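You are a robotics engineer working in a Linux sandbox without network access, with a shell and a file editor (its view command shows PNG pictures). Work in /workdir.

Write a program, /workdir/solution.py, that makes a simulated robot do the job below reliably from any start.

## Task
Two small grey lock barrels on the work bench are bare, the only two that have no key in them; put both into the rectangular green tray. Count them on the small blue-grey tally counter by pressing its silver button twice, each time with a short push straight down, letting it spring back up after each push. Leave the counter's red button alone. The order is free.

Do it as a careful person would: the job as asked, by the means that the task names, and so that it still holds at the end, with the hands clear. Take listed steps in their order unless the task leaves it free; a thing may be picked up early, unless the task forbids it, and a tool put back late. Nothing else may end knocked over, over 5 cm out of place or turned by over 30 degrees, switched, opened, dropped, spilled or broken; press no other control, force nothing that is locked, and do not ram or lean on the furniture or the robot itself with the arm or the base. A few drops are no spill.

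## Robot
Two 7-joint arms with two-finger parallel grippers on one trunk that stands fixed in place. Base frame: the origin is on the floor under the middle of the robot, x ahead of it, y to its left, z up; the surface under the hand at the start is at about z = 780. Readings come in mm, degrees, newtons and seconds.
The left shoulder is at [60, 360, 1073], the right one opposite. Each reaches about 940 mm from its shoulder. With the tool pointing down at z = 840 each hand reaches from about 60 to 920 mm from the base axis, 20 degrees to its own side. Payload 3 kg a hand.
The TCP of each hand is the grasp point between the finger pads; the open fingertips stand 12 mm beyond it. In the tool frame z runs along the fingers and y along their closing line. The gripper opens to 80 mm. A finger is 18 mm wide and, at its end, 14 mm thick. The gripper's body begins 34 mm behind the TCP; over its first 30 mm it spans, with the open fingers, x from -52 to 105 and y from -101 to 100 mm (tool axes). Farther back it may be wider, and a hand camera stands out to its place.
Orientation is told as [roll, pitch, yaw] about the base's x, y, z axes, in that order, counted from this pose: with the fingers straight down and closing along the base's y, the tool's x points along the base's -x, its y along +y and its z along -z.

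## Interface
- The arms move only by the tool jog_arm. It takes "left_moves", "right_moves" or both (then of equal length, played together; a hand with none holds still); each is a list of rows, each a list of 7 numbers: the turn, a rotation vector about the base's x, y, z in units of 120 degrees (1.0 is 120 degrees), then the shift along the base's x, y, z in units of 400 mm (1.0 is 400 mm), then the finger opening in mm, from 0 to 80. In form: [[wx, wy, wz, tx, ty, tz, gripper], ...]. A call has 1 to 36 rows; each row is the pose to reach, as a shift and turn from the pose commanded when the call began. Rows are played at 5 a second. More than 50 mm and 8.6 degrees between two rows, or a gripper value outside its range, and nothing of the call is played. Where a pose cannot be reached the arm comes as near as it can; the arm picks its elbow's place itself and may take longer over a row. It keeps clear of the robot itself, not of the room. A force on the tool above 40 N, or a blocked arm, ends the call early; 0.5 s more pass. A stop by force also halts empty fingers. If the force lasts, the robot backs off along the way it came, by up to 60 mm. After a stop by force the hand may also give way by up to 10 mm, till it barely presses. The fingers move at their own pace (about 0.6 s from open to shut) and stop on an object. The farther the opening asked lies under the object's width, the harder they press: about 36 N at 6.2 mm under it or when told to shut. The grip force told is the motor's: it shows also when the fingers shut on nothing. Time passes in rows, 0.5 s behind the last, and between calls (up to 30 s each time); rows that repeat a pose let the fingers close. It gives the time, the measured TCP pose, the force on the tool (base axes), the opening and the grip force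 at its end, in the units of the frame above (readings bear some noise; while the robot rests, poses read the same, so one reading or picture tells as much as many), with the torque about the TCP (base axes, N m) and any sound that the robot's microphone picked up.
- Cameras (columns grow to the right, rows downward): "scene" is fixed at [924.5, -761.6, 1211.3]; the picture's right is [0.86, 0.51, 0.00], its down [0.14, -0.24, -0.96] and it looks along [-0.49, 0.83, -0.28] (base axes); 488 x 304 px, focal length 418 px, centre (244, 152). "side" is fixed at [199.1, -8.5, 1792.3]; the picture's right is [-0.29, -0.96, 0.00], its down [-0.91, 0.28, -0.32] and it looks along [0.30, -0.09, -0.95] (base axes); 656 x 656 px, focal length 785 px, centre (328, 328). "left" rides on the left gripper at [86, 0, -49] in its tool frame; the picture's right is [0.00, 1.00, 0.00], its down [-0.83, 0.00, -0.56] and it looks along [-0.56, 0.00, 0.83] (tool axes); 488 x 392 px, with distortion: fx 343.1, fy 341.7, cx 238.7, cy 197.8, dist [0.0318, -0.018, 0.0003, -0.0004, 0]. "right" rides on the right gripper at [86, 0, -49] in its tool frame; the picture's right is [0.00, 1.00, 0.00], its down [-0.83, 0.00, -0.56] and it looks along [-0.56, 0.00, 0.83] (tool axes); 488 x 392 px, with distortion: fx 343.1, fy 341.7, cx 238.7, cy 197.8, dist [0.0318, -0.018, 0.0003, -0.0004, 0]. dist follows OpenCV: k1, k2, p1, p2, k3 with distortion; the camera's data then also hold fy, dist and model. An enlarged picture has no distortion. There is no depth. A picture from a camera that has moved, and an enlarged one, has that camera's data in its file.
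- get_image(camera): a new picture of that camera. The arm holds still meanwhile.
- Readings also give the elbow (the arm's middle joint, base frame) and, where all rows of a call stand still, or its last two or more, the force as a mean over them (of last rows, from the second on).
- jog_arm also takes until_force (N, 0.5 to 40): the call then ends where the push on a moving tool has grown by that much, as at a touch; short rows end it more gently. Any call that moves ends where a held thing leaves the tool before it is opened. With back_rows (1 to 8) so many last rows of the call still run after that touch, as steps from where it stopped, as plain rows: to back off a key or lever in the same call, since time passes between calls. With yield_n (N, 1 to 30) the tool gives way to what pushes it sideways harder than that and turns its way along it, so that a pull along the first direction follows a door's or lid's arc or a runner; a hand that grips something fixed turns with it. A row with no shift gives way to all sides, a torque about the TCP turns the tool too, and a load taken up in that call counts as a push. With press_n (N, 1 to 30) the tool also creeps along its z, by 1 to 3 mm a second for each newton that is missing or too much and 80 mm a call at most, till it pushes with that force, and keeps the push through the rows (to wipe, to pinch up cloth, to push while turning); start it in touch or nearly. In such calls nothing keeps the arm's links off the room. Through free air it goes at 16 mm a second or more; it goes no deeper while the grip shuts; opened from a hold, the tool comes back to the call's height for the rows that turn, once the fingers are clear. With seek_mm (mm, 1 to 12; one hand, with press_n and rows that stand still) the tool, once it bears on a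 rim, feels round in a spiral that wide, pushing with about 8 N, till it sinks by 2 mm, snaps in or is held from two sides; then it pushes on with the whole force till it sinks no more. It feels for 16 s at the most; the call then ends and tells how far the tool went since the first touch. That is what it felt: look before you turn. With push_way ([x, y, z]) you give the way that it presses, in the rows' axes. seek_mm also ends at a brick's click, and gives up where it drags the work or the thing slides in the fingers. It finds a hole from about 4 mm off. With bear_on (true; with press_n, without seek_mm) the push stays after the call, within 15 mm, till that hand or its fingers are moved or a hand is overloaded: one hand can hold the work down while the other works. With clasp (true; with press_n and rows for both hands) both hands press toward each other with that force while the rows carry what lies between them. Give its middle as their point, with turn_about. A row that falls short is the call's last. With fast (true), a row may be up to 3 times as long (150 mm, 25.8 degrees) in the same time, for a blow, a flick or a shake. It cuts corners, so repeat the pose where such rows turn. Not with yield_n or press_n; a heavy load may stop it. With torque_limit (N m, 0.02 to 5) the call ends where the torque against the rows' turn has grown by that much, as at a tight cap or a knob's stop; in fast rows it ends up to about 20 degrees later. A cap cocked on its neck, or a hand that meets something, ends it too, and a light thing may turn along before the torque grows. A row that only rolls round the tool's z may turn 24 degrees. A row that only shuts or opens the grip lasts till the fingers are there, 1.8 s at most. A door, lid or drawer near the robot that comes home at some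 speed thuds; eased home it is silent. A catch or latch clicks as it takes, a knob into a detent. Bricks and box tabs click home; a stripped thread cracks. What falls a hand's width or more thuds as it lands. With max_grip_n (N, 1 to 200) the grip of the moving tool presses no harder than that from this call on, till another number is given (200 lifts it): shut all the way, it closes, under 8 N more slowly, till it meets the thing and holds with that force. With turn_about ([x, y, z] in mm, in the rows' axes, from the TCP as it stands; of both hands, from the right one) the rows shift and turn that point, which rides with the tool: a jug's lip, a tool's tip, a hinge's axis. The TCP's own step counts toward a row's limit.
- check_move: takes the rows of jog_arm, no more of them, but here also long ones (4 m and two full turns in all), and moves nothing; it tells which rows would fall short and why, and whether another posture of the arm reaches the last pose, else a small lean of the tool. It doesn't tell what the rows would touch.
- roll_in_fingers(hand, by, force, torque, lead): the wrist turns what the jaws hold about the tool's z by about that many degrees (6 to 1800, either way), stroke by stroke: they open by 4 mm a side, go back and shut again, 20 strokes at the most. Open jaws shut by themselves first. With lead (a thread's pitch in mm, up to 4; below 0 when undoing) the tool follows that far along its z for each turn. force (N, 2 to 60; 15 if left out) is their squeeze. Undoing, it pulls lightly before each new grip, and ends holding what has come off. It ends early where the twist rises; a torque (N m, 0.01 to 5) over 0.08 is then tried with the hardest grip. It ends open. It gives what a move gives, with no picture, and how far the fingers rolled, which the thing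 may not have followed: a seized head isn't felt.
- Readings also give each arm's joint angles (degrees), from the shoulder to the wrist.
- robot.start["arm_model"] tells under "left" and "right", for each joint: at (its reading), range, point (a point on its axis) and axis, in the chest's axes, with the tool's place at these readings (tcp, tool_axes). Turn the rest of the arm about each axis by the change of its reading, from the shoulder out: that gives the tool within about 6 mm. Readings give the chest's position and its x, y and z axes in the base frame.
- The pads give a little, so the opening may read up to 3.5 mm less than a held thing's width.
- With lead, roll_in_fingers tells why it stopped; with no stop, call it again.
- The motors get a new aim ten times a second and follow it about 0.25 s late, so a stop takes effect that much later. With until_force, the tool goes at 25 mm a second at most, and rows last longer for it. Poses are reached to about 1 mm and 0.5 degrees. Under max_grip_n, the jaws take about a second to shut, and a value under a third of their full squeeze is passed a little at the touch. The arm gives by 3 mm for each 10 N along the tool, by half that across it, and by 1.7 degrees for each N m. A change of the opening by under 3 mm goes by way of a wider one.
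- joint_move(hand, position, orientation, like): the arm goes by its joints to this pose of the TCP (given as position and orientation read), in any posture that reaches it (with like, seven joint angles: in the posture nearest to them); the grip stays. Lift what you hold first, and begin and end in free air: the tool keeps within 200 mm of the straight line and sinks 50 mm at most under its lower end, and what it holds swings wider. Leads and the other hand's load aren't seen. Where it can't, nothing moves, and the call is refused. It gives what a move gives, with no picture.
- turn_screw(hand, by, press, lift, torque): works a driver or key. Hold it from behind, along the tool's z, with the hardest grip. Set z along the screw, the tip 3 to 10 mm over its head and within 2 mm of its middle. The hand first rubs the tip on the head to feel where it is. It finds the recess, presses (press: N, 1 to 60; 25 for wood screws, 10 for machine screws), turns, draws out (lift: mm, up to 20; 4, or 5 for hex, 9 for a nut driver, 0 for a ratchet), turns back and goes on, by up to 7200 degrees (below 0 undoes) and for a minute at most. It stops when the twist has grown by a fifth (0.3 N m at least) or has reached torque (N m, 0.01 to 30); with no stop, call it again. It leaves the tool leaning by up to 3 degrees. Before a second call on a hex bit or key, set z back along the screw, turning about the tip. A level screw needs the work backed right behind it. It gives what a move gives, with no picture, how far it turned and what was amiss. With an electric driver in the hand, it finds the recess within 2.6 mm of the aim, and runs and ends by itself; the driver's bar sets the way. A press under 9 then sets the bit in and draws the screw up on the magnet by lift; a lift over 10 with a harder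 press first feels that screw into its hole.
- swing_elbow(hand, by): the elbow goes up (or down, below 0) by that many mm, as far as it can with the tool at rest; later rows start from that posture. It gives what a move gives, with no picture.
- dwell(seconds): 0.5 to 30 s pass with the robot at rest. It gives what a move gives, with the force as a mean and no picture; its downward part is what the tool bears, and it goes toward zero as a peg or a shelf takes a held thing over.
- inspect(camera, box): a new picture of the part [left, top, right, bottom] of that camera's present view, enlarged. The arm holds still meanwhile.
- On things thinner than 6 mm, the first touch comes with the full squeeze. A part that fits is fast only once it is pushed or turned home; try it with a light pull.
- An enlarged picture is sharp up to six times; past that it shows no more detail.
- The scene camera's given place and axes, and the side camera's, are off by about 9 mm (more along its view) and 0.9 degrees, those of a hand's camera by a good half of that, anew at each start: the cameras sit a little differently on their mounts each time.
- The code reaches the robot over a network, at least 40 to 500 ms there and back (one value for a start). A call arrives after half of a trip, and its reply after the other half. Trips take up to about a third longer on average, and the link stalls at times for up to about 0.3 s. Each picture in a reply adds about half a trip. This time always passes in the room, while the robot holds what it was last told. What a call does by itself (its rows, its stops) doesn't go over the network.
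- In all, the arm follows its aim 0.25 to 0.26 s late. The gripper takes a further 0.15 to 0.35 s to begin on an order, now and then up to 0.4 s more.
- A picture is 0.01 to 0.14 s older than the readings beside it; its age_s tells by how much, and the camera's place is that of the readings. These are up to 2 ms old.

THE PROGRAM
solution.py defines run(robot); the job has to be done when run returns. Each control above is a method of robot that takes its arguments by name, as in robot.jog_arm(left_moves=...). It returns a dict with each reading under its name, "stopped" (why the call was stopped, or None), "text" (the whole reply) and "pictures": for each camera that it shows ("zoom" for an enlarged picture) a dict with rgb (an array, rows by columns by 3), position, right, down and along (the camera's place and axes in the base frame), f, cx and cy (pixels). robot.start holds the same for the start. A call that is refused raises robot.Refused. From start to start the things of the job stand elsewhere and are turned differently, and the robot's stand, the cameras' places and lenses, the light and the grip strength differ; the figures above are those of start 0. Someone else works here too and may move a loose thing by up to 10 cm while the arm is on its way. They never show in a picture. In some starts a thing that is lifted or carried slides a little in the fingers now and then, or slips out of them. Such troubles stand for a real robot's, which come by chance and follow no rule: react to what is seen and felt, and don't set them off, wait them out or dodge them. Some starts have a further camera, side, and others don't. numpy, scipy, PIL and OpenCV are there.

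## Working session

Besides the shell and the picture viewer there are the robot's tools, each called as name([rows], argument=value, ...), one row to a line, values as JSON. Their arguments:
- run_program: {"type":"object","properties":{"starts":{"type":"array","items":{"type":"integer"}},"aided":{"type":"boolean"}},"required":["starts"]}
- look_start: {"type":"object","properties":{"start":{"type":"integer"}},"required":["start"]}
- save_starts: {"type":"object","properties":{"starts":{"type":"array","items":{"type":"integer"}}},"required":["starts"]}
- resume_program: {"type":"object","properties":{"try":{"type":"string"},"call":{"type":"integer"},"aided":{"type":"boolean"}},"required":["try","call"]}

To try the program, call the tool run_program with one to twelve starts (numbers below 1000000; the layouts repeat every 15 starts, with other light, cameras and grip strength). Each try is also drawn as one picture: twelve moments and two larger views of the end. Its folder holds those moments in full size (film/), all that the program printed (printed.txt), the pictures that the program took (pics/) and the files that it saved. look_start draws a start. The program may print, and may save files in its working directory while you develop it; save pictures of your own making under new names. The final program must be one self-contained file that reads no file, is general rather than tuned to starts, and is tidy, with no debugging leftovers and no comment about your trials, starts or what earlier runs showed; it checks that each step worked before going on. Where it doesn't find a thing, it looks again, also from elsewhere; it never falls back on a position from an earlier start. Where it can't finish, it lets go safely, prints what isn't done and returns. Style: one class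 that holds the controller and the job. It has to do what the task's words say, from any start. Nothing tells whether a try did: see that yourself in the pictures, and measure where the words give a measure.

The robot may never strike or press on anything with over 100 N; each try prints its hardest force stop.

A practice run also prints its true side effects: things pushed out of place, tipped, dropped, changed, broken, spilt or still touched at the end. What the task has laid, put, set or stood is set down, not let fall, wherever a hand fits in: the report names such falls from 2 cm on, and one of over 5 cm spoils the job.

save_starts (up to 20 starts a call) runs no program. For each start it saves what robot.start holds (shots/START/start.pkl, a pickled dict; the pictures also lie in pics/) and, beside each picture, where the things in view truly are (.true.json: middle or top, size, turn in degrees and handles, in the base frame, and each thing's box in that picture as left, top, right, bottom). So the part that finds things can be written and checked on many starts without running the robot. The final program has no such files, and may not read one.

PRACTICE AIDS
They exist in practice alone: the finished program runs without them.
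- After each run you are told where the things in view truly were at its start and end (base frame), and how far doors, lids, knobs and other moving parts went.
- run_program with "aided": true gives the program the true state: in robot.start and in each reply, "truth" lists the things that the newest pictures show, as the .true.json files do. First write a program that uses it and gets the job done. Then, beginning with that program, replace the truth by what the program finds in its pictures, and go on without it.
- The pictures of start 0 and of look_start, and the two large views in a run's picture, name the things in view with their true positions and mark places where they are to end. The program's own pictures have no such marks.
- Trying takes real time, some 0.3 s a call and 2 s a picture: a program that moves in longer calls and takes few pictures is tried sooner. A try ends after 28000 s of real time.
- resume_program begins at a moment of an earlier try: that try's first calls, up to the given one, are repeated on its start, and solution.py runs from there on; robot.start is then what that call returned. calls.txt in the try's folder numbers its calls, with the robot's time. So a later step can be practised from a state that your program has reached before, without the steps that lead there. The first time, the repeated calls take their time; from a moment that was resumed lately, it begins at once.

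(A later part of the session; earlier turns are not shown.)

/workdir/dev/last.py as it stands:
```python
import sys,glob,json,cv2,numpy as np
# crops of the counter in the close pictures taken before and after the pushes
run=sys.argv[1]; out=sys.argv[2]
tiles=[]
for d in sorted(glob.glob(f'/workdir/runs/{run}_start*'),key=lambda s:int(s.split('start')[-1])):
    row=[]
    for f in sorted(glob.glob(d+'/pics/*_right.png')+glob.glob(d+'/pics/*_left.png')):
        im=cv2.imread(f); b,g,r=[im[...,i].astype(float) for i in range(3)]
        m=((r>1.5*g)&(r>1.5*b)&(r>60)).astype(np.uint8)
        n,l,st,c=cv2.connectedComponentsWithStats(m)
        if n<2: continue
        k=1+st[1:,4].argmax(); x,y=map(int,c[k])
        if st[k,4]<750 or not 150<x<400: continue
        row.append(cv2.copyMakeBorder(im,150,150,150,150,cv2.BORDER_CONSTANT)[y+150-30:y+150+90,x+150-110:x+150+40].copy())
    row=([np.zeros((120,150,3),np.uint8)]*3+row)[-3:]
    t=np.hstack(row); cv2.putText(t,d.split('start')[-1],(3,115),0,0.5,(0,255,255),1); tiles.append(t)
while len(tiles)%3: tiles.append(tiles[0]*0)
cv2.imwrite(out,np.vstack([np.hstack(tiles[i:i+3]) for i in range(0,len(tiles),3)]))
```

run_program(starts=[8,6,13], aided=true)

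```text
start 8: the program ran to its end; ended at 186 s after 111 calls; force stops 0; side effects: none; picture: runs/022_start8/film.png
truly, at the start (base frame, mm): lock barrel middle [784.0, 83.0, 786.0], turned -150.0 degrees; parts tray middle [457.0, -150.0, 797.0], turned 51.0 degrees; lock barrel middle [529.0, -7.0, 786.0], turned 87.0 degrees; count key middle [504.0, -293.0, 830.0], slid to -0.0 (shut 0.0, open 6.0); zero key middle [504.0, -264.0, 830.0], slid to -0.0 (shut 0.0, open 6.0); lock set middle [597.0, -252.0, 786.0], turned -95.0 degrees; lock set middle [597.0, -353.0, 786.0], turned 95.0 degrees; desk lamp middle [365.0, -551.0, 1008.0], turned 145.0 degrees; lock set middle [645.0, -36.0, 789.0], turned 150.0 degrees; key pair middle [708.0, -316.0, 801.0], turned -11.0 degrees; lock set middle [704.0, -78.0, 799.0], turned 4.0 degrees; lock set middle [700.0, -151.0, 812.0], turned -51.0 degrees; key pair middle [694.0, -98.0, 809.0], turned 79.0 degrees; key pair middle [694.0, -212.0, 793.0], turned -53.0 degrees; lock set middle [703.0, -187.0, 804.0], turned -3.0 degrees; lock set middle [719.0, -250.0, 802.0], turned 28.0 degrees
truly, at the end (base frame, mm): lock barrel middle [448.0, -142.0, 790.0], turned -130.0 degrees; parts tray middle [457.0, -150.0, 797.0], turned 51.0 degrees; lock barrel middle [469.0, -176.0, 790.0], turned 49.0 degrees; count key middle [504.0, -293.0, 830.0], slid to -0.0 (shut 0.0, open 6.0); zero key middle [504.0, -264.0, 830.0], slid to -0.0 (shut 0.0, open 6.0); lock set middle [645.0, -36.0, 789.0], turned 150.0 degrees; key pair middle [694.0, -98.0, 809.0], turned 79.0 degrees; lock set middle [597.0, -252.0, 786.0], turned -95.0 degrees; lock set middle [700.0, -151.0, 812.0],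 turned -51.0 degrees; lock set middle [687.0, -136.0, 794.0], turned -80.0 degrees; lock set middle [704.0, -78.0, 799.0], turned 4.0 degrees; key pair middle [724.0, -94.0, 803.0], turned 29.0 degrees; lock set middle [703.0, -187.0, 804.0], turned -3.0 degrees; key pair middle [694.0, -212.0, 793.0], turned -53.0 degrees; key pair middle [707.0, -154.0, 786.0], turned -71.0 degrees; lock set middle [713.0, -82.0, 788.0], turned 97.0 degrees
truly, parts that move: count key slides from 0 (shut) to 6 (open) mm: -0 at the start, -0 to 5.4 on the way, -0 at the end; zero key slides from 0 (shut) to 6 (open) mm: -0 at the start, -0 to -0 on the way, -0 at the end
## faked refusal 14 feel_down pick_barrel fill_tray
Trying again: the hand met something 6 mm above the barrel's place
## faked refusal 17 move travel look_from
Looking from elsewhere: the left hand did not get there (broken off)
## faked refusal 25 move carry place_barrel
Trying again: the left hand did not get there (broken off)
## faked refusal 29 feel_down place_barrel fill_tray
## faked refusal 57 move travel look_from
Looking from elsewhere: the right hand did not get there (broken off)
## faked refusal 64 push press_button count_barrels
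## faked refusal 67 push press_button count_barrels
Done: 2 of 2 barrels in the tray, 2 of 2 counted.

start 6: the program ran to its end; ended at 193 s after 92 calls; force stops 0; side effects: none; picture: runs/022_start6/film.png
truly, at the start (base frame, mm): lock barrel middle [784.0, 83.0, 786.0], turned -150.0 degrees; parts tray middle [412.0, -53.0, 797.0], turned -12.0 degrees; lock barrel middle [529.0, -7.0, 786.0], turned 87.0 degrees; count key middle [504.0, -293.0, 830.0], slid to -0.0 (shut 0.0, open 6.0); zero key middle [504.0, -264.0, 830.0], slid to -0.0 (shut 0.0, open 6.0); lock set middle [597.0, -353.0, 786.0], turned 95.0 degrees; lock set middle [597.0, -252.0, 786.0], turned -95.0 degrees; key pair middle [708.0, -316.0, 801.0], turned -11.0 degrees; lock set middle [719.0, -250.0, 802.0], turned 28.0 degrees; key pair middle [730.0, -323.0, 801.0], turned 82.0 degrees; lock set middle [743.0, -284.0, 810.0], turned -90.0 degrees; lock set middle [733.0, -264.0, 796.0], turned 55.0 degrees; key pair middle [703.0, -245.0, 789.0], turned -29.0 degrees; lock set middle [785.0, -313.0, 818.0], turned 14.0 degrees; lock set middle [719.0, -304.0, 790.0], turned 23.0 degrees; lock set middle [703.0, -187.0, 804.0], turned -3.0 degrees
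truly, at the end (base frame, mm): lock barrel middle [413.0, -64.0, 790.0], turned 168.0 degrees; parts tray middle [412.0, -53.0, 797.0], turned -12.0 degrees; lock barrel middle [434.0, -32.0, 790.0], turned -12.0 degrees; count key middle [504.0, -293.0, 830.0], slid to -0.0 (shut 0.0, open 6.0); zero key middle [504.0, -264.0, 830.0], slid to -0.0 (shut 0.0, open 6.0); lock set middle [645.0, -36.0, 789.0], turned 150.0 degrees; key pair middle [694.0, -98.0, 809.0], turned 79.0 degrees; lock set middle [597.0, -252.0, 786.0], turned -95.0 degrees; lock set middle [700.0, -151.0, 812.0], turned -51.0 degrees; lock set middle [687.0, -136.0, 794.0], turned -80.0 degrees; lock set middle [704.0, -78.0, 799.0], turned 4.0 degrees; key pair middle [724.0, -94.0, 803.0], turned 29.0 degrees; lock set middle [703.0, -187.0, 804.0], turned -3.0 degrees; key pair middle [694.0, -212.0, 793.0], turned -53.0 degrees; key pair middle [707.0, -154.0, 786.0], turned -71.0 degrees; lock set middle [713.0, -82.0, 788.0], turned 97.0 degrees
truly, parts that move: count key slides from 0 (shut) to 6 (open) mm: -0 at the start, -0 to 5.8 on the way, -0 at the end; zero key slides from 0 (shut) to 6 (open) mm: -0 at the start, -0 to -0 on the way, -0 at the end
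## faked refusal 55 push press_button count_barrels
Done: 2 of 2 barrels in the tray, 2 of 2 counted.

start 13: the program ran to its end; ended at 186 s after 103 calls; force stops 0; side effects: none; picture: runs/022_start13/film.png
truly, at the start (base frame, mm): lock barrel middle [784.0, 83.0, 786.0], turned -150.0 degrees; parts tray middle [333.0, -214.0, 797.0], turned 126.0 degrees; lock barrel middle [529.0, -7.0, 786.0], turned 87.0 degrees; count key middle [504.0, -293.0, 830.0], slid to -0.0 (shut 0.0, open 6.0); zero key middle [504.0, -264.0, 830.0], slid to -0.0 (shut 0.0, open 6.0); lock set middle [645.0, -36.0, 789.0], turned 150.0 degrees; lock set middle [704.0, -78.0, 799.0], turned 4.0 degrees; lock set middle [777.0, -72.0, 831.0], turned -107.0 degrees; key pair middle [694.0, -98.0, 809.0], turned 79.0 degrees; desk lamp middle [365.0, -551.0, 1008.0], turned 145.0 degrees; key pair middle [724.0, -94.0, 803.0], turned 29.0 degrees; lock set middle [779.0, -67.0, 818.0], turned 143.0 degrees; lock set middle [768.0, -51.0, 804.0], turned 179.0 degrees; key pair middle [728.0, -48.0, 792.0], turned -164.0 degrees; lock set middle [713.0, -82.0, 788.0], turned 97.0 degrees; lock set middle [687.0, -136.0, 794.0], turned -80.0 degrees
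truly, at the end (base frame, mm): lock barrel middle [328.0, -219.0, 790.0], turned 127.0 degrees; parts tray middle [333.0, -214.0, 797.0], turned 126.0 degrees; lock barrel middle [360.0, -210.0, 790.0], turned 124.0 degrees; count key middle [504.0, -293.0, 830.0], slid to -0.0 (shut 0.0, open 6.0); zero key middle [504.0, -264.0, 830.0], slid to -0.0 (shut 0.0, open 6.0); lock set middle [645.0, -36.0, 789.0], turned 150.0 degrees; key pair middle [694.0, -98.0, 809.0], turned 79.0 degrees; lock set middle [597.0, -252.0, 786.0], turned -95.0 degrees; lock set middle [700.0, -151.0, 812.0], turned -51.0 degrees; lock set middle [687.0, -136.0, 794.0], turned -80.0 degrees; lock set middle [704.0, -78.0, 799.0], turned 4.0 degrees; key pair middle [724.0, -94.0, 803.0], turned 29.0 degrees; lock set middle [703.0, -187.0, 804.0], turned -3.0 degrees; key pair middle [694.0, -212.0, 793.0], turned -53.0 degrees; key pair middle [707.0, -154.0, 786.0], turned -71.0 degrees; lock set middle [713.0, -82.0, 788.0], turned 97.0 degrees
truly, parts that move: count key slides from 0 (shut) to 6 (open) mm: -0 at the start, -0 to 5.5 on the way, -0 at the end; zero key slides from 0 (shut) to 6 (open) mm: -0 at the start, -0 to -0 on the way, -0 at the end
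## faked refusal 4 move travel look_from
Looking from elsewhere: the left hand did not get there (broken off)
## faked refusal 9 move travel look_from
Looking from elsewhere: the left hand did not get there (broken off)
## faked refusal 16 grip pick_barrel fill_tray
## faked refusal 28 move travel pick_barrel
Trying again: the left hand did not get there (broken off)
## faked refusal 59 push press_button count_barrels
Done: 2 of 2 barrels in the tray, 2 of 2 counted.
```

```bash
cd /workdir && cp main.py solution.py && cp main.py dev/v4.py && md5sum solution.py && tail -4 solution.py && python -m pyflakes solution.py 2>&1 | head -5; python -c "print([n%15 for n in [13512,14263,15014,16504,21007,22510,24001,25503,27006,28508,30000,31511]])"
```

```text
35e0fd90041e7a44a9111f01030c3009  solution.py


def run(robot):
    BarrelJob(robot).run()
python3.13: No module named pyflakes
[12, 13, 14, 4, 7, 10, 1, 3, 6, 8, 0, 11]
```

run_program(starts=[13512,14263,15014,16504,21007,22510,24001,25503,27006,28508,30000,31511])

```text
start 13512: the program ran to its end; ended at 205 s after 91 calls; force stops 0; side effects: none; picture: runs/023_start13512/film.png
truly, at the start (base frame, mm): lock barrel middle [784.0, 83.0, 786.0], turned -150.0 degrees; parts tray middle [440.0, -187.0, 797.0], turned 17.0 degrees; lock barrel middle [529.0, -7.0, 786.0], turned 87.0 degrees; count key middle [504.0, -293.0, 830.0], slid to -0.0 (shut 0.0, open 6.0); zero key middle [504.0, -264.0, 830.0], slid to -0.0 (shut 0.0, open 6.0); lock set middle [597.0, -252.0, 786.0], turned -95.0 degrees; lock set middle [597.0, -353.0, 786.0], turned 95.0 degrees; lock set middle [645.0, -36.0, 789.0], turned 150.0 degrees; desk lamp middle [365.0, -551.0, 1008.0], turned 145.0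 degrees; key pair middle [708.0, -316.0, 801.0], turned -11.0 degrees; lock set middle [719.0, -250.0, 802.0], turned 28.0 degrees; lock set middle [700.0, -151.0, 812.0], turned -51.0 degrees; lock set middle [703.0, -187.0, 804.0], turned -3.0 degrees; key pair middle [694.0, -212.0, 793.0], turned -53.0 degrees; key pair middle [703.0, -245.0, 789.0], turned -29.0 degrees; lock set middle [704.0, -78.0, 799.0], turned 4.0 degrees
truly, at the end (base frame, mm): lock barrel middle [431.0, -171.0, 790.0], turned -163.0 degrees; parts tray middle [440.0, -187.0, 797.0], turned 16.0 degrees; lock barrel middle [421.0, -209.0, 790.0], turned 106.0 degrees; count key middle [504.0, -293.0, 830.0], slid to -0.0 (shut 0.0, open 6.0); zero key middle [504.0, -264.0, 830.0], slid to -0.0 (shut 0.0, open 6.0); lock set middle [645.0, -36.0, 789.0], turned 150.0 degrees; key pair middle [694.0, -98.0, 809.0], turned 79.0 degrees; lock set middle [597.0, -252.0, 786.0], turned -95.0 degrees; lock set middle [700.0, -151.0, 812.0], turned -51.0 degrees; lock set middle [687.0, -136.0, 794.0], turned -80.0 degrees; lock set middle [704.0, -78.0, 799.0], turned 4.0 degrees; key pair middle [724.0, -94.0, 803.0], turned 29.0 degrees; lock set middle [703.0, -187.0, 804.0], turned -3.0 degrees; key pair middle [694.0, -212.0, 793.0], turned -53.0 degrees; key pair middle [707.0, -154.0, 786.0], turned -71.0 degrees; lock set middle [713.0, -82.0, 788.0], turned 97.0 degrees
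truly, parts that move: count key slides from 0 (shut) to 6 (open) mm: -0 at the start, -0 to 0.1 on the way, -0 at the end; zero key slides from 0 (shut) to 6 (open) mm: -0 at the start, -0 to -0 on the way, -0 at the end
Done: 2 of 2 barrels in the tray, 2 of 2 counted.

start 14263: the program ran to its end; ended at 187 s after 91 calls; force stops 0; side effects: none; picture: runs/023_start14263/film.png
truly, at the start (base frame, mm): lock barrel middle [784.0, 83.0, 786.0], turned -150.0 degrees; parts tray middle [333.0, -214.0, 797.0], turned 126.0 degrees; lock barrel middle [529.0, -7.0, 786.0], turned 87.0 degrees; count key middle [504.0, -293.0, 830.0], slid to -0.0 (shut 0.0, open 6.0); zero key middle [504.0, -264.0, 830.0], slid to -0.0 (shut 0.0, open 6.0); desk lamp middle [365.0, -551.0, 1008.0], turned 145.0 degrees; lock set middle [597.0, -353.0, 786.0], turned 95.0 degrees; lock set middle [597.0, -252.0, 786.0], turned -95.0 degrees; desk lamp switch middle [285.0, -583.0, 802.0], slid to -0.0 (shut 0.0, open 2.0); lock set middle [645.0, -36.0, 789.0], turned 150.0 degrees
truly, at the end (base frame, mm): lock barrel middle [322.0, -233.0, 790.0], turned 125.0 degrees; parts tray middle [333.0, -214.0, 797.0], turned 126.0 degrees; lock barrel middle [359.0, -224.0, 790.0], turned 35.0 degrees; count key middle [504.0, -293.0, 830.0], slid to -0.0 (shut 0.0, open 6.0); zero key middle [504.0, -264.0, 830.0], slid to -0.0 (shut 0.0, open 6.0); lock set middle [645.0, -36.0, 789.0], turned 150.0 degrees; key pair middle [694.0, -98.0, 809.0], turned 79.0 degrees; lock set middle [597.0, -252.0, 786.0], turned -95.0 degrees; lock set middle [700.0, -151.0, 812.0], turned -51.0 degrees; lock set middle [687.0, -136.0, 794.0], turned -80.0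 degrees; lock set middle [704.0, -78.0, 799.0], turned 4.0 degrees; key pair middle [724.0, -94.0, 803.0], turned 29.0 degrees; lock set middle [703.0, -187.0, 804.0], turned -3.0 degrees; key pair middle [694.0, -212.0, 793.0], turned -53.0 degrees; key pair middle [707.0, -154.0, 786.0], turned -71.0 degrees; lock set middle [713.0, -82.0, 788.0], turned 97.0 degrees
truly, parts that move: count key slides from 0 (shut) to 6 (open) mm: -0 at the start, -0 to -0 on the way, -0 at the end; zero key slides from 0 (shut) to 6 (open) mm: -0 at the start, -0 to -0 on the way, -0 at the end; desk lamp switch slides from 0 (shut) to 2 (open) mm: -0 at the start, -0 to -0 on the way, -0 at the end
Done: 2 of 2 barrels in the tray, 2 of 2 counted.

start 15014: the program ran to its end; ended at 168 s after 91 calls; force stops 0; side effects: none; picture: runs/023_start15014/film.png
truly, at the start (base frame, mm): lock barrel middle [784.0, 83.0, 786.0], turned -150.0 degrees; parts tray middle [364.0, -216.0, 797.0], turned 7.0 degrees; lock barrel middle [529.0, -7.0, 786.0], turned 87.0 degrees; count key middle [504.0, -293.0, 830.0], slid to -0.0 (shut 0.0, open 6.0); zero key middle [504.0, -264.0, 830.0], slid to -0.0 (shut 0.0, open 6.0); sample key middle [560.0, 490.0, 855.0], turned 90.0 degrees; test lock middle [560.0, 496.0, 832.0], turned to 0.0 degrees (shut 0.0, open 90.0); grease pump middle [607.0, 800.0, 976.0], slid to -0.0 (shut 0.0, open 22.0); key middle [538.0, 652.0, 807.0], turned 91.0 degrees; spare key middle [533.0, 658.0, 809.0], turned to -8.0 degrees (shut -14.0, open 150.0); parts tray middle [565.0, 625.0, 797.0], turned 178.0 degrees; key middle [598.0, 645.0, 792.0], turned 52.0 degrees; lock set middle [597.0, -252.0, 786.0],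 turned -95.0 degrees; spare key middle [599.0, 658.0, 798.0], turned to 0.6 degrees (shut -40.0, open 150.0); lock set middle [597.0, -353.0, 786.0], turned 95.0 degrees; desk lamp middle [365.0, -551.0, 1008.0], turned 145.0 degrees
truly, at the end (base frame, mm): lock barrel middle [350.0, -197.0, 790.0], turned -173.0 degrees; parts tray middle [364.0, -216.0, 797.0], turned 7.0 degrees; lock barrel middle [342.0, -233.0, 790.0], turned 96.0 degrees; count key middle [504.0, -293.0, 830.0], slid to -0.0 (shut 0.0, open 6.0); zero key middle [504.0, -264.0, 830.0], slid to -0.0 (shut 0.0, open 6.0); lock set middle [645.0, -36.0, 789.0], turned 150.0 degrees; key pair middle [694.0, -98.0, 809.0], turned 79.0 degrees; lock set middle [597.0, -252.0, 786.0], turned -95.0 degrees; lock set middle [700.0, -151.0, 812.0], turned -51.0 degrees; lock set middle [687.0, -136.0, 794.0], turned -80.0 degrees; lock set middle [704.0, -78.0, 799.0], turned 4.0 degrees; key pair middle [724.0, -94.0, 803.0], turned 29.0 degrees; lock set middle [703.0, -187.0, 804.0], turned -3.0 degrees; key pair middle [694.0, -212.0, 793.0], turned -53.0 degrees; key pair middle [707.0, -154.0, 786.0], turned -71.0 degrees; lock set middle [713.0, -82.0, 788.0], turned 97.0 degrees
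truly, parts that move: count key slides from 0 (shut) to 6 (open) mm: -0 at the start, -0 to 0.1 on the way, -0 at the end; zero key slides from 0 (shut) to 6 (open) mm: -0 at the start, -0 to -0 on the way, -0 at the end; test lock turns from 0 (shut) to 90 (open) degrees: 0 at the start, 0 to 0 on the way, 0 at the end; grease pump slides from 0 (shut) to 22 (open) mm: -0 at the start, -0 to -0 on the way, -0 at the end; spare key turns from -14 (shut) to 150 (open) degrees: -8 at the start, -8 to -8 on the way, -8 at the end; spare key turns from -40 (shut) to 150 (open) degrees: 0.6 at the start, 0.6 to 0.6 on the way, 0.6 at the end; spare key turns from -30 (shut) to 150 (open) degrees: -0 at the start, -0 to -0 on the way, -0 at the end
Done: 2 of 2 barrels in the tray, 2 of 2 counted.

start 16504: the program ran to its end; ended at 183 s after 97 calls; force stops 0; side effects: none; picture: runs/023_start16504/film.png
truly, at the start (base frame, mm): lock barrel middle [834.0, 33.0, 786.0], turned -150.0 degrees; parts tray middle [438.0, -240.0, 797.0], turned -33.0 degrees; lock barrel middle [579.0, -57.0, 786.0], turned 87.0 degrees; count key middle [554.0, -343.0, 830.0], slid to -0.0 (shut 0.0, open 6.0); zero key middle [554.0, -314.0, 830.0], slid to -0.0 (shut 0.0, open 6.0); lock set middle [787.0, 220.0, 795.0], turned 104.0 degrees; key pair middle [795.0, 244.0, 808.0], turned 15.0 degrees; key pair middle [829.0, 211.0, 795.0], turned 119.0 degrees; key pair middle [842.0, 237.0, 803.0], turned 154.0 degrees; key pair middle [810.0, 230.0, 788.0], turned -30.0 degrees; desk lamp middle [415.0, -600.0, 1008.0], turned 145.0 degrees; lock set middle [849.0, 244.0, 803.0], turned -12.0 degrees; key pair middle [817.0, 272.0, 795.0], turned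 38.0 degrees; lock set middle [838.0, 292.0, 801.0], turned -16.0 degrees; key pair middle [779.0, 288.0, 788.0], turned -102.0 degrees; key pair middle [841.0, 245.0, 788.0], turned 138.0 degrees
truly, at the end (base frame, mm): lock barrel middle [432.0, -253.0, 790.0], turned 147.0 degrees; parts tray middle [438.0, -240.0, 797.0], turned -33.0 degrees; lock barrel middle [469.0, -239.0, 790.0], turned 55.0 degrees; count key middle [554.0, -343.0, 830.0], slid to -0.0 (shut 0.0, open 6.0); zero key middle [554.0, -314.0, 830.0], slid to -0.0 (shut 0.0, open 6.0); lock set middle [695.0, -86.0, 789.0], turned 150.0 degrees; key pair middle [744.0, -147.0, 809.0], turned 79.0 degrees; lock set middle [647.0, -302.0, 786.0], turned -95.0 degrees; lock set middle [750.0, -201.0, 812.0], turned -51.0 degrees; lock set middle [737.0, -186.0, 794.0], turned -80.0 degrees; lock set middle [754.0, -128.0, 799.0], turned 4.0 degrees; key pair middle [774.0, -143.0, 803.0], turned 29.0 degrees
truly, parts that move: count key slides from 0 (shut) to 6 (open) mm: -0 at the start, -0 to -0 on the way, -0 at the end; zero key slides from 0 (shut) to 6 (open) mm: -0 at the start, -0 to -0 on the way, -0 at the end; test lock turns from 0 (shut) to 90 (open) degrees: 0 at the start, 0 to 0 on the way, 0 at the end
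Done: 2 of 2 barrels in the tray, 2 of 2 counted.

start 21007: the program ran to its end; ended at 177 s after 97 calls; force stops 0; side effects: none; picture: runs/023_start21007/film.png
truly, at the start (base frame, mm): lock barrel middle [784.0, 33.0, 786.0], turned -150.0 degrees; parts tray middle [348.0, -86.0, 797.0], turned 105.0 degrees; lock barrel middle [529.0, -57.0, 786.0], turned 87.0 degrees; count key middle [504.0, -343.0, 830.0], slid to -0.0 (shut 0.0, open 6.0); zero key middle [504.0, -314.0, 830.0], slid to -0.0 (shut 0.0, open 6.0); lock set middle [597.0, -302.0, 786.0], turned -95.0 degrees; lock set middle [597.0, -403.0, 786.0], turned 95.0 degrees; desk lamp middle [365.0, -600.0, 1008.0], turned 145.0 degrees; key pair middle [708.0, -365.0, 801.0], turned -11.0 degrees; lock set middle [700.0, -201.0, 812.0], turned -51.0 degrees; key pair middle [694.0, -261.0, 793.0], turned -53.0 degrees; lock set middle [703.0, -236.0, 804.0], turned -3.0 degrees; lock set middle [719.0, -299.0, 802.0], turned 28.0 degrees; key pair middle [703.0, -294.0, 789.0], turned -29.0 degrees
truly, at the end (base frame, mm): lock barrel middle [330.0, -85.0, 790.0], turned -75.0 degrees; parts tray middle [348.0, -86.0, 797.0], turned 105.0 degrees; lock barrel middle [371.0, -105.0, 790.0], turned 15.0 degrees; count key middle [504.0, -343.0, 830.0], slid to -0.0 (shut 0.0, open 6.0); zero key middle [504.0, -314.0, 830.0], slid to -0.0 (shut 0.0, open 6.0); lock set middle [645.0, -86.0, 789.0], turned 150.0 degrees; key pair middle [694.0, -148.0, 809.0], turned 79.0 degrees; lock set middle [700.0, -201.0, 812.0], turned -51.0 degrees; lock set middle [704.0, -128.0, 799.0], turned 4.0 degrees; lock set middle [687.0, -186.0, 794.0], turned -80.0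 degrees; key pair middle [724.0, -143.0, 803.0], turned 29.0 degrees; lock set middle [597.0, -302.0, 786.0], turned -95.0 degrees; lock set middle [713.0, -131.0, 788.0], turned 97.0 degrees; lock set middle [703.0, -236.0, 804.0], turned -3.0 degrees; key pair middle [707.0, -204.0, 786.0], turned -71.0 degrees; key pair middle [694.0, -261.0, 793.0], turned -53.0 degrees
truly, parts that move: count key slides from 0 (shut) to 6 (open) mm: -0 at the start, -0 to 0.1 on the way, -0 at the end; zero key slides from 0 (shut) to 6 (open) mm: -0 at the start, -0 to -0 on the way, -0 at the end
Done: 2 of 2 barrels in the tray, 2 of 2 counted.

start 22510: the program ran to its end; ended at 184 s after 91 calls; force stops 0; side effects: none; picture: runs/023_start22510/film.png
truly, at the start (base frame, mm): lock barrel middle [834.0, 133.0, 786.0], turned -150.0 degrees; parts tray middle [381.0, 14.0, 797.0], turned -86.0 degrees; lock barrel middle [579.0, 43.0, 786.0], turned 87.0 degrees; count key middle [554.0, -243.0, 830.0], slid to -0.0 (shut 0.0, open 6.0); zero key middle [554.0, -214.0, 830.0], slid to -0.0 (shut 0.0, open 6.0); desk lamp middle [415.0, -501.0, 1008.0], turned 145.0 degrees; lock set middle [647.0, -303.0, 786.0], turned 95.0 degrees; lock set middle [647.0, -202.0, 786.0], turned -95.0 degrees
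truly, at the end (base frame, mm): lock barrel middle [359.0, 12.0, 790.0], turned -86.0 degrees; parts tray middle [381.0, 14.0, 797.0], turned -86.0 degrees; lock barrel middle [398.0, -9.0, 790.0], turned -177.0 degrees; count key middle [554.0, -243.0, 830.0], slid to -0.0 (shut 0.0, open 6.0); zero key middle [554.0, -214.0, 830.0], slid to -0.0 (shut 0.0, open 6.0); lock set middle [647.0, -202.0, 786.0], turned -95.0 degrees; lock set middle [695.0, 14.0, 789.0], turned 150.0 degrees; lock set middle [750.0, -101.0, 812.0], turned -51.0 degrees; key pair middle [744.0, -48.0, 809.0], turned 79.0 degrees; lock set middle [737.0, -86.0, 794.0], turned -80.0 degrees; lock set middle [753.0, -137.0, 804.0], turned -3.0 degrees; lock set middle [647.0, -303.0, 786.0], turned 95.0 degrees; key pair middle [744.0, -162.0, 793.0], turned -53.0 degrees; lock set middle [754.0, -28.0, 799.0], turned 4.0 degrees; key pair middle [774.0, -44.0, 803.0], turned 29.0 degrees; key pair middle [753.0, -195.0, 789.0], turned -29.0 degrees
truly, parts that move: count key slides from 0 (shut) to 6 (open) mm: -0 at the start, -0 to 0.2 on the way, -0 at the end; zero key slides from 0 (shut) to 6 (open) mm: -0 at the start, -0 to -0 on the way, -0 at the end
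Done: 2 of 2 barrels in the tray, 2 of 2 counted.

start 24001: the program ran to its end; ended at 172 s after 87 calls; force stops 0; side effects: none; picture: runs/023_start24001/film.png
truly, at the start (base frame, mm): lock barrel middle [784.0, 83.0, 786.0], turned -150.0 degrees; parts tray middle [369.0, -77.0, 797.0], turned 116.0 degrees; lock barrel middle [529.0, -7.0, 786.0], turned 87.0 degrees; count key middle [504.0, -293.0, 830.0], slid to -0.0 (shut 0.0, open 6.0); zero key middle [504.0, -264.0, 830.0], slid to -0.0 (shut 0.0, open 6.0); lock set middle [645.0, -36.0, 789.0], turned 150.0 degrees; desk lamp middle [365.0, -550.0, 1008.0], turned 145.0 degrees; lock set middle [704.0, -78.0, 799.0], turned 4.0 degrees; key pair middle [694.0, -98.0, 809.0], turned 79.0 degrees; key pair middle [729.0, -48.0, 792.0], turned -164.0 degrees; lock set middle [597.0, -353.0, 786.0], turned 95.0 degrees; lock set middle [768.0, -51.0, 804.0], turned 179.0 degrees; key pair middle [724.0, -93.0, 803.0], turned 29.0 degrees; lock set middle [737.0, 270.0, 795.0], turned 104.0 degrees; lock set middle [713.0, -81.0, 788.0], turned 97.0 degrees; lock set middle [777.0, -72.0, 831.0], turned -107.0 degrees
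truly, at the end (base frame, mm): lock barrel middle [356.0, -92.0, 790.0], turned -62.0 degrees; parts tray middle [370.0, -77.0, 797.0], turned 116.0 degrees; lock barrel middle [396.0, -91.0, 790.0], turned 27.0 degrees; count key middle [504.0, -293.0, 830.0], slid to -0.0 (shut 0.0, open 6.0); zero key middle [504.0, -264.0, 830.0], slid to -0.0 (shut 0.0, open 6.0); lock set middle [645.0, -36.0, 789.0], turned 150.0 degrees; key pair middle [694.0, -98.0, 809.0], turned 79.0 degrees; lock set middle [597.0, -252.0, 786.0], turned -95.0 degrees; lock set middle [700.0, -151.0, 812.0], turned -51.0 degrees; lock set middle [687.0, -136.0, 794.0], turned -80.0 degrees; lock set middle [704.0, -78.0, 799.0], turned 4.0 degrees; key pair middle [724.0, -93.0, 803.0], turned 29.0 degrees; lock set middle [703.0, -186.0, 804.0], turned -3.0 degrees; key pair middle [694.0, -211.0, 793.0], turned -53.0 degrees; key pair middle [707.0, -154.0, 786.0], turned -71.0 degrees; lock set middle [713.0, -81.0, 788.0], turned 97.0 degrees
truly, parts that move: count key slides from 0 (shut) to 6 (open) mm: -0 at the start, -0 to 0.2 on the way, -0 at the end; zero key slides from 0 (shut) to 6 (open) mm: -0 at the start, -0 to -0 on the way, -0 at the end
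Done: 2 of 2 barrels in the tray, 2 of 2 counted.

start 25503: the program ran to its end; ended at 185 s after 99 calls; force stops 0; side effects: none; picture: runs/023_start25503/film.png
truly, at the start (base frame, mm): lock barrel middle [784.0, 83.0, 786.0], turned -150.0 degrees; parts tray middle [418.0, -57.0, 797.0], turned 116.0 degrees; lock barrel middle [529.0, -7.0, 786.0], turned 87.0 degrees; count key middle [504.0, -293.0, 830.0], slid to -0.0 (shut 0.0, open 6.0); zero key middle [504.0, -264.0, 830.0], slid to -0.0 (shut 0.0, open 6.0); lock set middle [645.0, -36.0, 789.0], turned 150.0 degrees; lock set middle [597.0, -353.0, 786.0], turned 95.0 degrees; key pair middle [708.0, -316.0, 801.0], turned -11.0 degrees; key tote middle [691.0, -521.0, 830.0], turned 100.0 degrees; lock set middle [597.0, -252.0, 786.0], turned -95.0 degrees; key pair middle [730.0, -323.0, 801.0], turned 82.0 degrees; lock set middle [704.0, -78.0, 799.0], turned 4.0 degrees; lock set middle [743.0, -284.0, 810.0], turned -90.0 degrees; lock set middle [771.0, -359.0, 819.0], turned 56.0 degrees; lock set middle [785.0, -313.0, 818.0], turned 14.0 degrees; lock set middle [719.0, -250.0, 802.0], turned 28.0 degrees
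truly, at the end (base frame, mm): lock barrel middle [400.0, 24.0, 790.0], turned -64.0 degrees; parts tray middle [413.0, 42.0, 797.0], turned 115.0 degrees; lock barrel middle [438.0, 27.0, 790.0], turned -155.0 degrees; count key middle [504.0, -293.0, 830.0], slid to -0.0 (shut 0.0, open 6.0); zero key middle [504.0, -264.0, 830.0], slid to -0.0 (shut 0.0, open 6.0); lock set middle [645.0, -36.0, 789.0], turned 150.0 degrees; key pair middle [694.0, -98.0, 809.0], turned 79.0 degrees; lock set middle [597.0, -252.0, 786.0], turned -95.0 degrees; lock set middle [700.0, -151.0, 812.0], turned -51.0 degrees; lock set middle [687.0, -136.0, 794.0], turned -80.0 degrees; lock set middle [704.0, -78.0, 799.0], turned 4.0 degrees; key pair middle [724.0, -94.0, 803.0], turned 29.0 degrees; lock set middle [703.0, -187.0, 804.0], turned -3.0 degrees; key pair middle [694.0, -212.0, 793.0], turned -53.0 degrees; key pair middle [707.0, -154.0, 786.0], turned -71.0 degrees; lock set middle [713.0, -82.0, 788.0], turned 97.0 degrees
truly, parts that move: count key slides from 0 (shut) to 6 (open) mm: -0 at the start, -0 to 0.1 on the way, -0 at the end; zero key slides from 0 (shut) to 6 (open) mm: -0 at the start, -0 to -0 on the way, -0 at the end
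Trying again: the tray did not look as it should from close by
Done: 2 of 2 barrels in the tray, 2 of 2 counted.

start 27006: the program ran to its end; ended at 160 s after 91 calls; force stops 0; side effects: none; picture: runs/023_start27006/film.png
truly, at the start (base frame, mm): lock barrel middle [784.0, 83.0, 786.0], turned -150.0 degrees; parts tray middle [412.0, -53.0, 797.0], turned -12.0 degrees; lock barrel middle [529.0, -7.0, 786.0], turned 87.0 degrees; count key middle [504.0, -293.0, 830.0], slid to -0.0 (shut 0.0, open 6.0); zero key middle [504.0, -264.0, 830.0], slid to -0.0 (shut 0.0, open 6.0); lock set middle [645.0, -36.0, 789.0], turned 150.0 degrees; desk lamp middle [365.0, -551.0, 1008.0], turned 145.0 degrees; lock set middle [704.0, -78.0, 799.0], turned 4.0 degrees; key pair middle [694.0, -98.0, 809.0], turned 79.0 degrees; key pair middle [728.0, -48.0, 792.0], turned -164.0 degrees; lock set middle [737.0, 270.0, 795.0], turned 104.0 degrees; lock set middle [768.0, -51.0, 804.0], turned 179.0 degrees; key pair middle [724.0, -94.0, 803.0], turned 29.0 degrees; lock set middle [777.0, -72.0, 831.0], turned -107.0 degrees; key pair middle [745.0, 294.0, 808.0], turned 15.0 degrees; lock set middle [713.0, -82.0, 788.0], turned 97.0 degrees
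truly, at the end (base frame, mm): lock barrel middle [416.0, -76.0, 790.0], turned 169.0 degrees; parts tray middle [412.0, -53.0, 797.0], turned -12.0 degrees; lock barrel middle [438.0, -43.0, 790.0], turned 77.0 degrees; count key middle [504.0, -293.0, 830.0], slid to -0.0 (shut 0.0, open 6.0); zero key middle [504.0, -264.0, 830.0], slid to -0.0 (shut 0.0, open 6.0); lock set middle [645.0, -36.0, 789.0], turned 150.0 degrees; key pair middle [694.0, -98.0, 809.0], turned 79.0 degrees; lock set middle [597.0, -252.0, 786.0], turned -95.0 degrees; lock set middle [700.0, -151.0, 812.0], turned -51.0 degrees; lock set middle [687.0, -136.0, 794.0], turned -80.0 degrees; lock set middle [704.0, -78.0, 799.0], turned 4.0 degrees; key pair middle [724.0, -94.0, 803.0], turned 29.0 degrees; lock set middle [703.0, -187.0, 804.0], turned -3.0 degrees; key pair middle [694.0, -212.0, 793.0], turned -53.0 degrees; key pair middle [707.0, -154.0, 786.0], turned -71.0 degrees; lock set middle [713.0, -82.0, 788.0], turned 97.0 degrees
truly, parts that move: count key slides from 0 (shut) to 6 (open) mm: -0 at the start, -0 to 0.2 on the way, -0 at the end; zero key slides from 0 (shut) to 6 (open) mm: -0 at the start, -0 to -0 on the way, -0 at the end
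Done: 2 of 2 barrels in the tray, 2 of 2 counted.

start 28508: the program ran to its end; ended at 169 s after 91 calls; force stops 0; side effects: none; picture: runs/023_start28508/film.png
truly, at the start (base frame, mm): lock barrel middle [784.0, 83.0, 786.0], turned -150.0 degrees; parts tray middle [457.0, -150.0, 797.0], turned 51.0 degrees; lock barrel middle [529.0, -7.0, 786.0], turned 87.0 degrees; count key middle [504.0, -293.0, 830.0], slid to -0.0 (shut 0.0, open 6.0); zero key middle [504.0, -264.0, 830.0], slid to -0.0 (shut 0.0, open 6.0); desk lamp middle [365.0, -551.0, 1008.0], turned 145.0 degrees; lock set middle [597.0, -353.0, 786.0], turned 95.0 degrees; lock set middle [597.0, -252.0, 786.0], turned -95.0 degrees; lock set middle [645.0, -36.0, 789.0], turned 150.0 degrees; lock set middle [704.0, -78.0, 799.0], turned 4.0 degrees
truly, at the end (base frame, mm): lock barrel middle [430.0, -149.0, 790.0], turned -129.0 degrees; parts tray middle [457.0, -150.0, 797.0], turned 51.0 degrees; lock barrel middle [452.0, -178.0, 790.0], turned 140.0 degrees; count key middle [504.0, -293.0, 830.0], slid to -0.0 (shut 0.0, open 6.0); zero key middle [504.0, -264.0, 830.0], slid to -0.0 (shut 0.0, open 6.0); lock set middle [645.0, -36.0, 789.0], turned 150.0 degrees; key pair middle [694.0, -98.0, 809.0], turned 79.0 degrees; lock set middle [597.0, -252.0, 786.0], turned -95.0 degrees; lock set middle [700.0, -151.0, 812.0], turned -51.0 degrees; lock set middle [687.0, -136.0, 794.0], turned -80.0 degrees; lock set middle [704.0, -78.0, 799.0], turned 4.0 degrees; key pair middle [724.0, -94.0, 803.0], turned 29.0 degrees; lock set middle [703.0, -187.0, 804.0], turned -3.0 degrees; key pair middle [694.0, -212.0, 793.0], turned -53.0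 degrees; key pair middle [707.0, -154.0, 786.0], turned -71.0 degrees; lock set middle [713.0, -82.0, 788.0], turned 97.0 degrees
truly, parts that move: count key slides from 0 (shut) to 6 (open) mm: -0 at the start, -0 to 0.3 on the way, -0 at the end; zero key slides from 0 (shut) to 6 (open) mm: -0 at the start, -0 to -0 on the way, -0 at the end
Done: 2 of 2 barrels in the tray, 2 of 2 counted.

start 30000: the program ran to its end; ended at 175 s after 95 calls; force stops 0; side effects: none; picture: runs/023_start30000/film.png
truly, at the start (base frame, mm): lock barrel middle [784.0, 83.0, 786.0], turned -150.0 degrees; parts tray middle [394.0, -209.0, 797.0], turned -115.0 degrees; lock barrel middle [529.0, -7.0, 786.0], turned 87.0 degrees; count key middle [504.0, -293.0, 830.0], slid to -0.0 (shut 0.0, open 6.0); zero key middle [504.0, -264.0, 830.0], slid to -0.0 (shut 0.0, open 6.0); lock set middle [737.0, 270.0, 795.0], turned 104.0 degrees; key pair middle [745.0, 294.0, 808.0], turned 15.0 degrees; key pair middle [779.0, 261.0, 795.0], turned 119.0 degrees; lock set middle [645.0, -36.0, 789.0], turned 150.0 degrees; key pair middle [792.0, 287.0, 803.0], turned 154.0 degrees; desk lamp middle [365.0, -550.0, 1008.0], turned 145.0 degrees; key pair middle [760.0, 280.0, 788.0], turned -30.0 degrees; lock set middle [799.0, 294.0, 803.0], turned -12.0 degrees; lock set middle [597.0, -353.0, 786.0], turned 95.0 degrees; lock set middle [768.0, -51.0, 804.0], turned 179.0 degrees; lock set middle [777.0, -72.0, 831.0], turned -107.0 degrees
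truly, at the end (base frame, mm): lock barrel middle [369.0, -209.0, 790.0], turned -114.0 degrees; parts tray middle [394.0, -209.0, 797.0], turned -115.0 degrees; lock barrel middle [397.0, -235.0, 790.0], turned 155.0 degrees; count key middle [504.0, -293.0, 830.0], slid to -0.0 (shut 0.0, open 6.0); zero key middle [504.0, -264.0, 830.0], slid to -0.0 (shut 0.0, open 6.0); lock set middle [645.0, -36.0, 789.0], turned 150.0 degrees; key pair middle [694.0, -98.0, 809.0], turned 79.0 degrees; lock set middle [597.0, -252.0, 786.0], turned -95.0 degrees; lock set middle [700.0, -151.0, 812.0], turned -51.0 degrees; lock set middle [687.0, -136.0, 794.0], turned -80.0 degrees; lock set middle [704.0, -78.0, 799.0], turned 4.0 degrees; key pair middle [724.0, -93.0, 803.0], turned 29.0 degrees; lock set middle [703.0, -186.0, 804.0], turned -3.0 degrees; key pair middle [694.0, -211.0, 793.0], turned -53.0 degrees; key pair middle [707.0, -154.0, 786.0], turned -71.0 degrees; lock set middle [713.0, -81.0, 788.0], turned 97.0 degrees
truly, parts that move: count key slides from 0 (shut) to 6 (open) mm: -0 at the start, -0 to -0 on the way, -0 at the end; zero key slides from 0 (shut) to 6 (open) mm: -0 at the start, -0 to -0 on the way, -0 at the end
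Done: 2 of 2 barrels in the tray, 2 of 2 counted.

start 31511: the program ran to its end; ended at 183 s after 97 calls; force stops 0; side effects: none; picture: runs/023_start31511/film.png
truly, at the start (base frame, mm): lock barrel middle [784.0, 33.0, 786.0], turned -150.0 degrees; parts tray middle [381.0, -177.0, 797.0], turned -47.0 degrees; lock barrel middle [529.0, -57.0, 786.0], turned 87.0 degrees; count key middle [504.0, -343.0, 830.0], slid to -0.0 (shut 0.0, open 6.0); zero key middle [504.0, -314.0, 830.0], slid to -0.0 (shut 0.0, open 6.0); sample key middle [560.0, 440.0, 855.0], turned 90.0 degrees; grease pump middle [607.0, 750.0, 976.0], slid to -0.0 (shut 0.0, open 22.0); test lock middle [560.0, 446.0, 832.0], turned to 0.0 degrees (shut 0.0, open 90.0); key middle [538.0, 602.0, 807.0], turned 91.0 degrees; spare key middle [533.0, 608.0, 809.0], turned to -8.0 degrees (shut -14.0, open 150.0); parts tray middle [565.0, 575.0, 797.0], turned 178.0 degrees; key middle [598.0, 595.0, 792.0], turned 52.0 degrees; spare key middle [599.0, 608.0, 798.0], turned to 0.6 degrees (shut -40.0, open 150.0); jar lid middle [715.0, 590.0, 859.0], turned 70.0 degrees; lock set middle [597.0, -302.0, 786.0], turned -95.0 degrees; lock set middle [597.0, -403.0, 786.0], turned 95.0 degrees
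truly, at the end (base frame, mm): lock barrel middle [373.0, -203.0, 790.0], turned 134.0 degrees; parts tray middle [381.0, -177.0, 797.0], turned -47.0 degrees; lock barrel middle [406.0, -185.0, 790.0], turned 42.0 degrees; count key middle [504.0, -343.0, 830.0], slid to -0.0 (shut 0.0, open 6.0); zero key middle [504.0, -314.0, 830.0], slid to -0.0 (shut 0.0, open 6.0); lock set middle [645.0, -86.0, 789.0], turned 150.0 degrees; key pair middle [694.0, -148.0, 809.0], turned 79.0 degrees; lock set middle [700.0, -201.0, 812.0], turned -51.0 degrees; lock set middle [704.0, -128.0, 799.0], turned 4.0 degrees; lock set middle [687.0, -186.0, 794.0], turned -80.0 degrees; key pair middle [724.0, -144.0, 803.0], turned 29.0 degrees; lock set middle [597.0, -302.0, 786.0], turned -95.0 degrees; lock set middle [713.0, -132.0, 788.0], turned 97.0 degrees; lock set middle [703.0, -237.0, 804.0], turned -3.0 degrees; key pair middle [707.0, -204.0, 786.0], turned -71.0 degrees; key pair middle [694.0, -262.0, 793.0], turned -53.0 degrees
truly, parts that move: count key slides from 0 (shut) to 6 (open) mm: -0 at the start, -0 to 0.1 on the way, -0 at the end; zero key slides from 0 (shut) to 6 (open) mm: -0 at the start, -0 to -0 on the way, -0 at the end; grease pump slides from 0 (shut) to 22 (open) mm: -0 at the start, -0 to -0 on the way, -0 at the end; test lock turns from 0 (shut) to 90 (open) degrees: 0 at the start, 0 to 0 on the way, 0 at the end; spare key turns from -14 (shut) to 150 (open) degrees: -8 at the start, -8 to -8 on the way, -8 at the end; spare key turns from -40 (shut) to 150 (open) degrees: 0.6 at the start, 0.6 to 0.6 on the way, 0.6 at the end; spare key turns from -30 (shut) to 150 (open) degrees: -0 at the start, -0 to -0 on the way, -0 at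 the end
Done: 2 of 2 barrels in the tray, 2 of 2 counted.
```

```bash
cd /workdir && sed -i 's/row=(\[np.zeros((120,150,3),np.uint8)\]\*3+row)\[-3:\]/row=([np.zeros((120,150,3),np.uint8)]*4+row)[-4:]; row=[row[0],row[1],row[3]]/' dev/last.py && python dev/last.py 023 dev/a.png && cmp solution.py runs/023_start25503/solution.py && echo same; grep -nE "open\(|pickle|truth|import (os|sys|time)" solution.py; ls runs/023_start25503/pics | tr '\n' ' ' | sed 's/[0-9]*_[a-z]*.json //g'
```

```text
same
000_left.png 000_right.png 000_scene.png 000_side.png 006_left.png 009_left.png 011_left.png 014_left.png 016_left.png 019_left.png 021_left.png 025_left.png 035_left.png 039_left.png 041_left.png 045_left.png 052_left.png 054_left.png 057_left.png 059_left.png 062_left.png 065_left.png 076_left.png 082_left.png 091_right.png 094_right.png 096_right.png 098_right.png 101_right.png 103_right.png 105_right.png 111_right.png 112_right.png 118_right.png 120_right.png 
```

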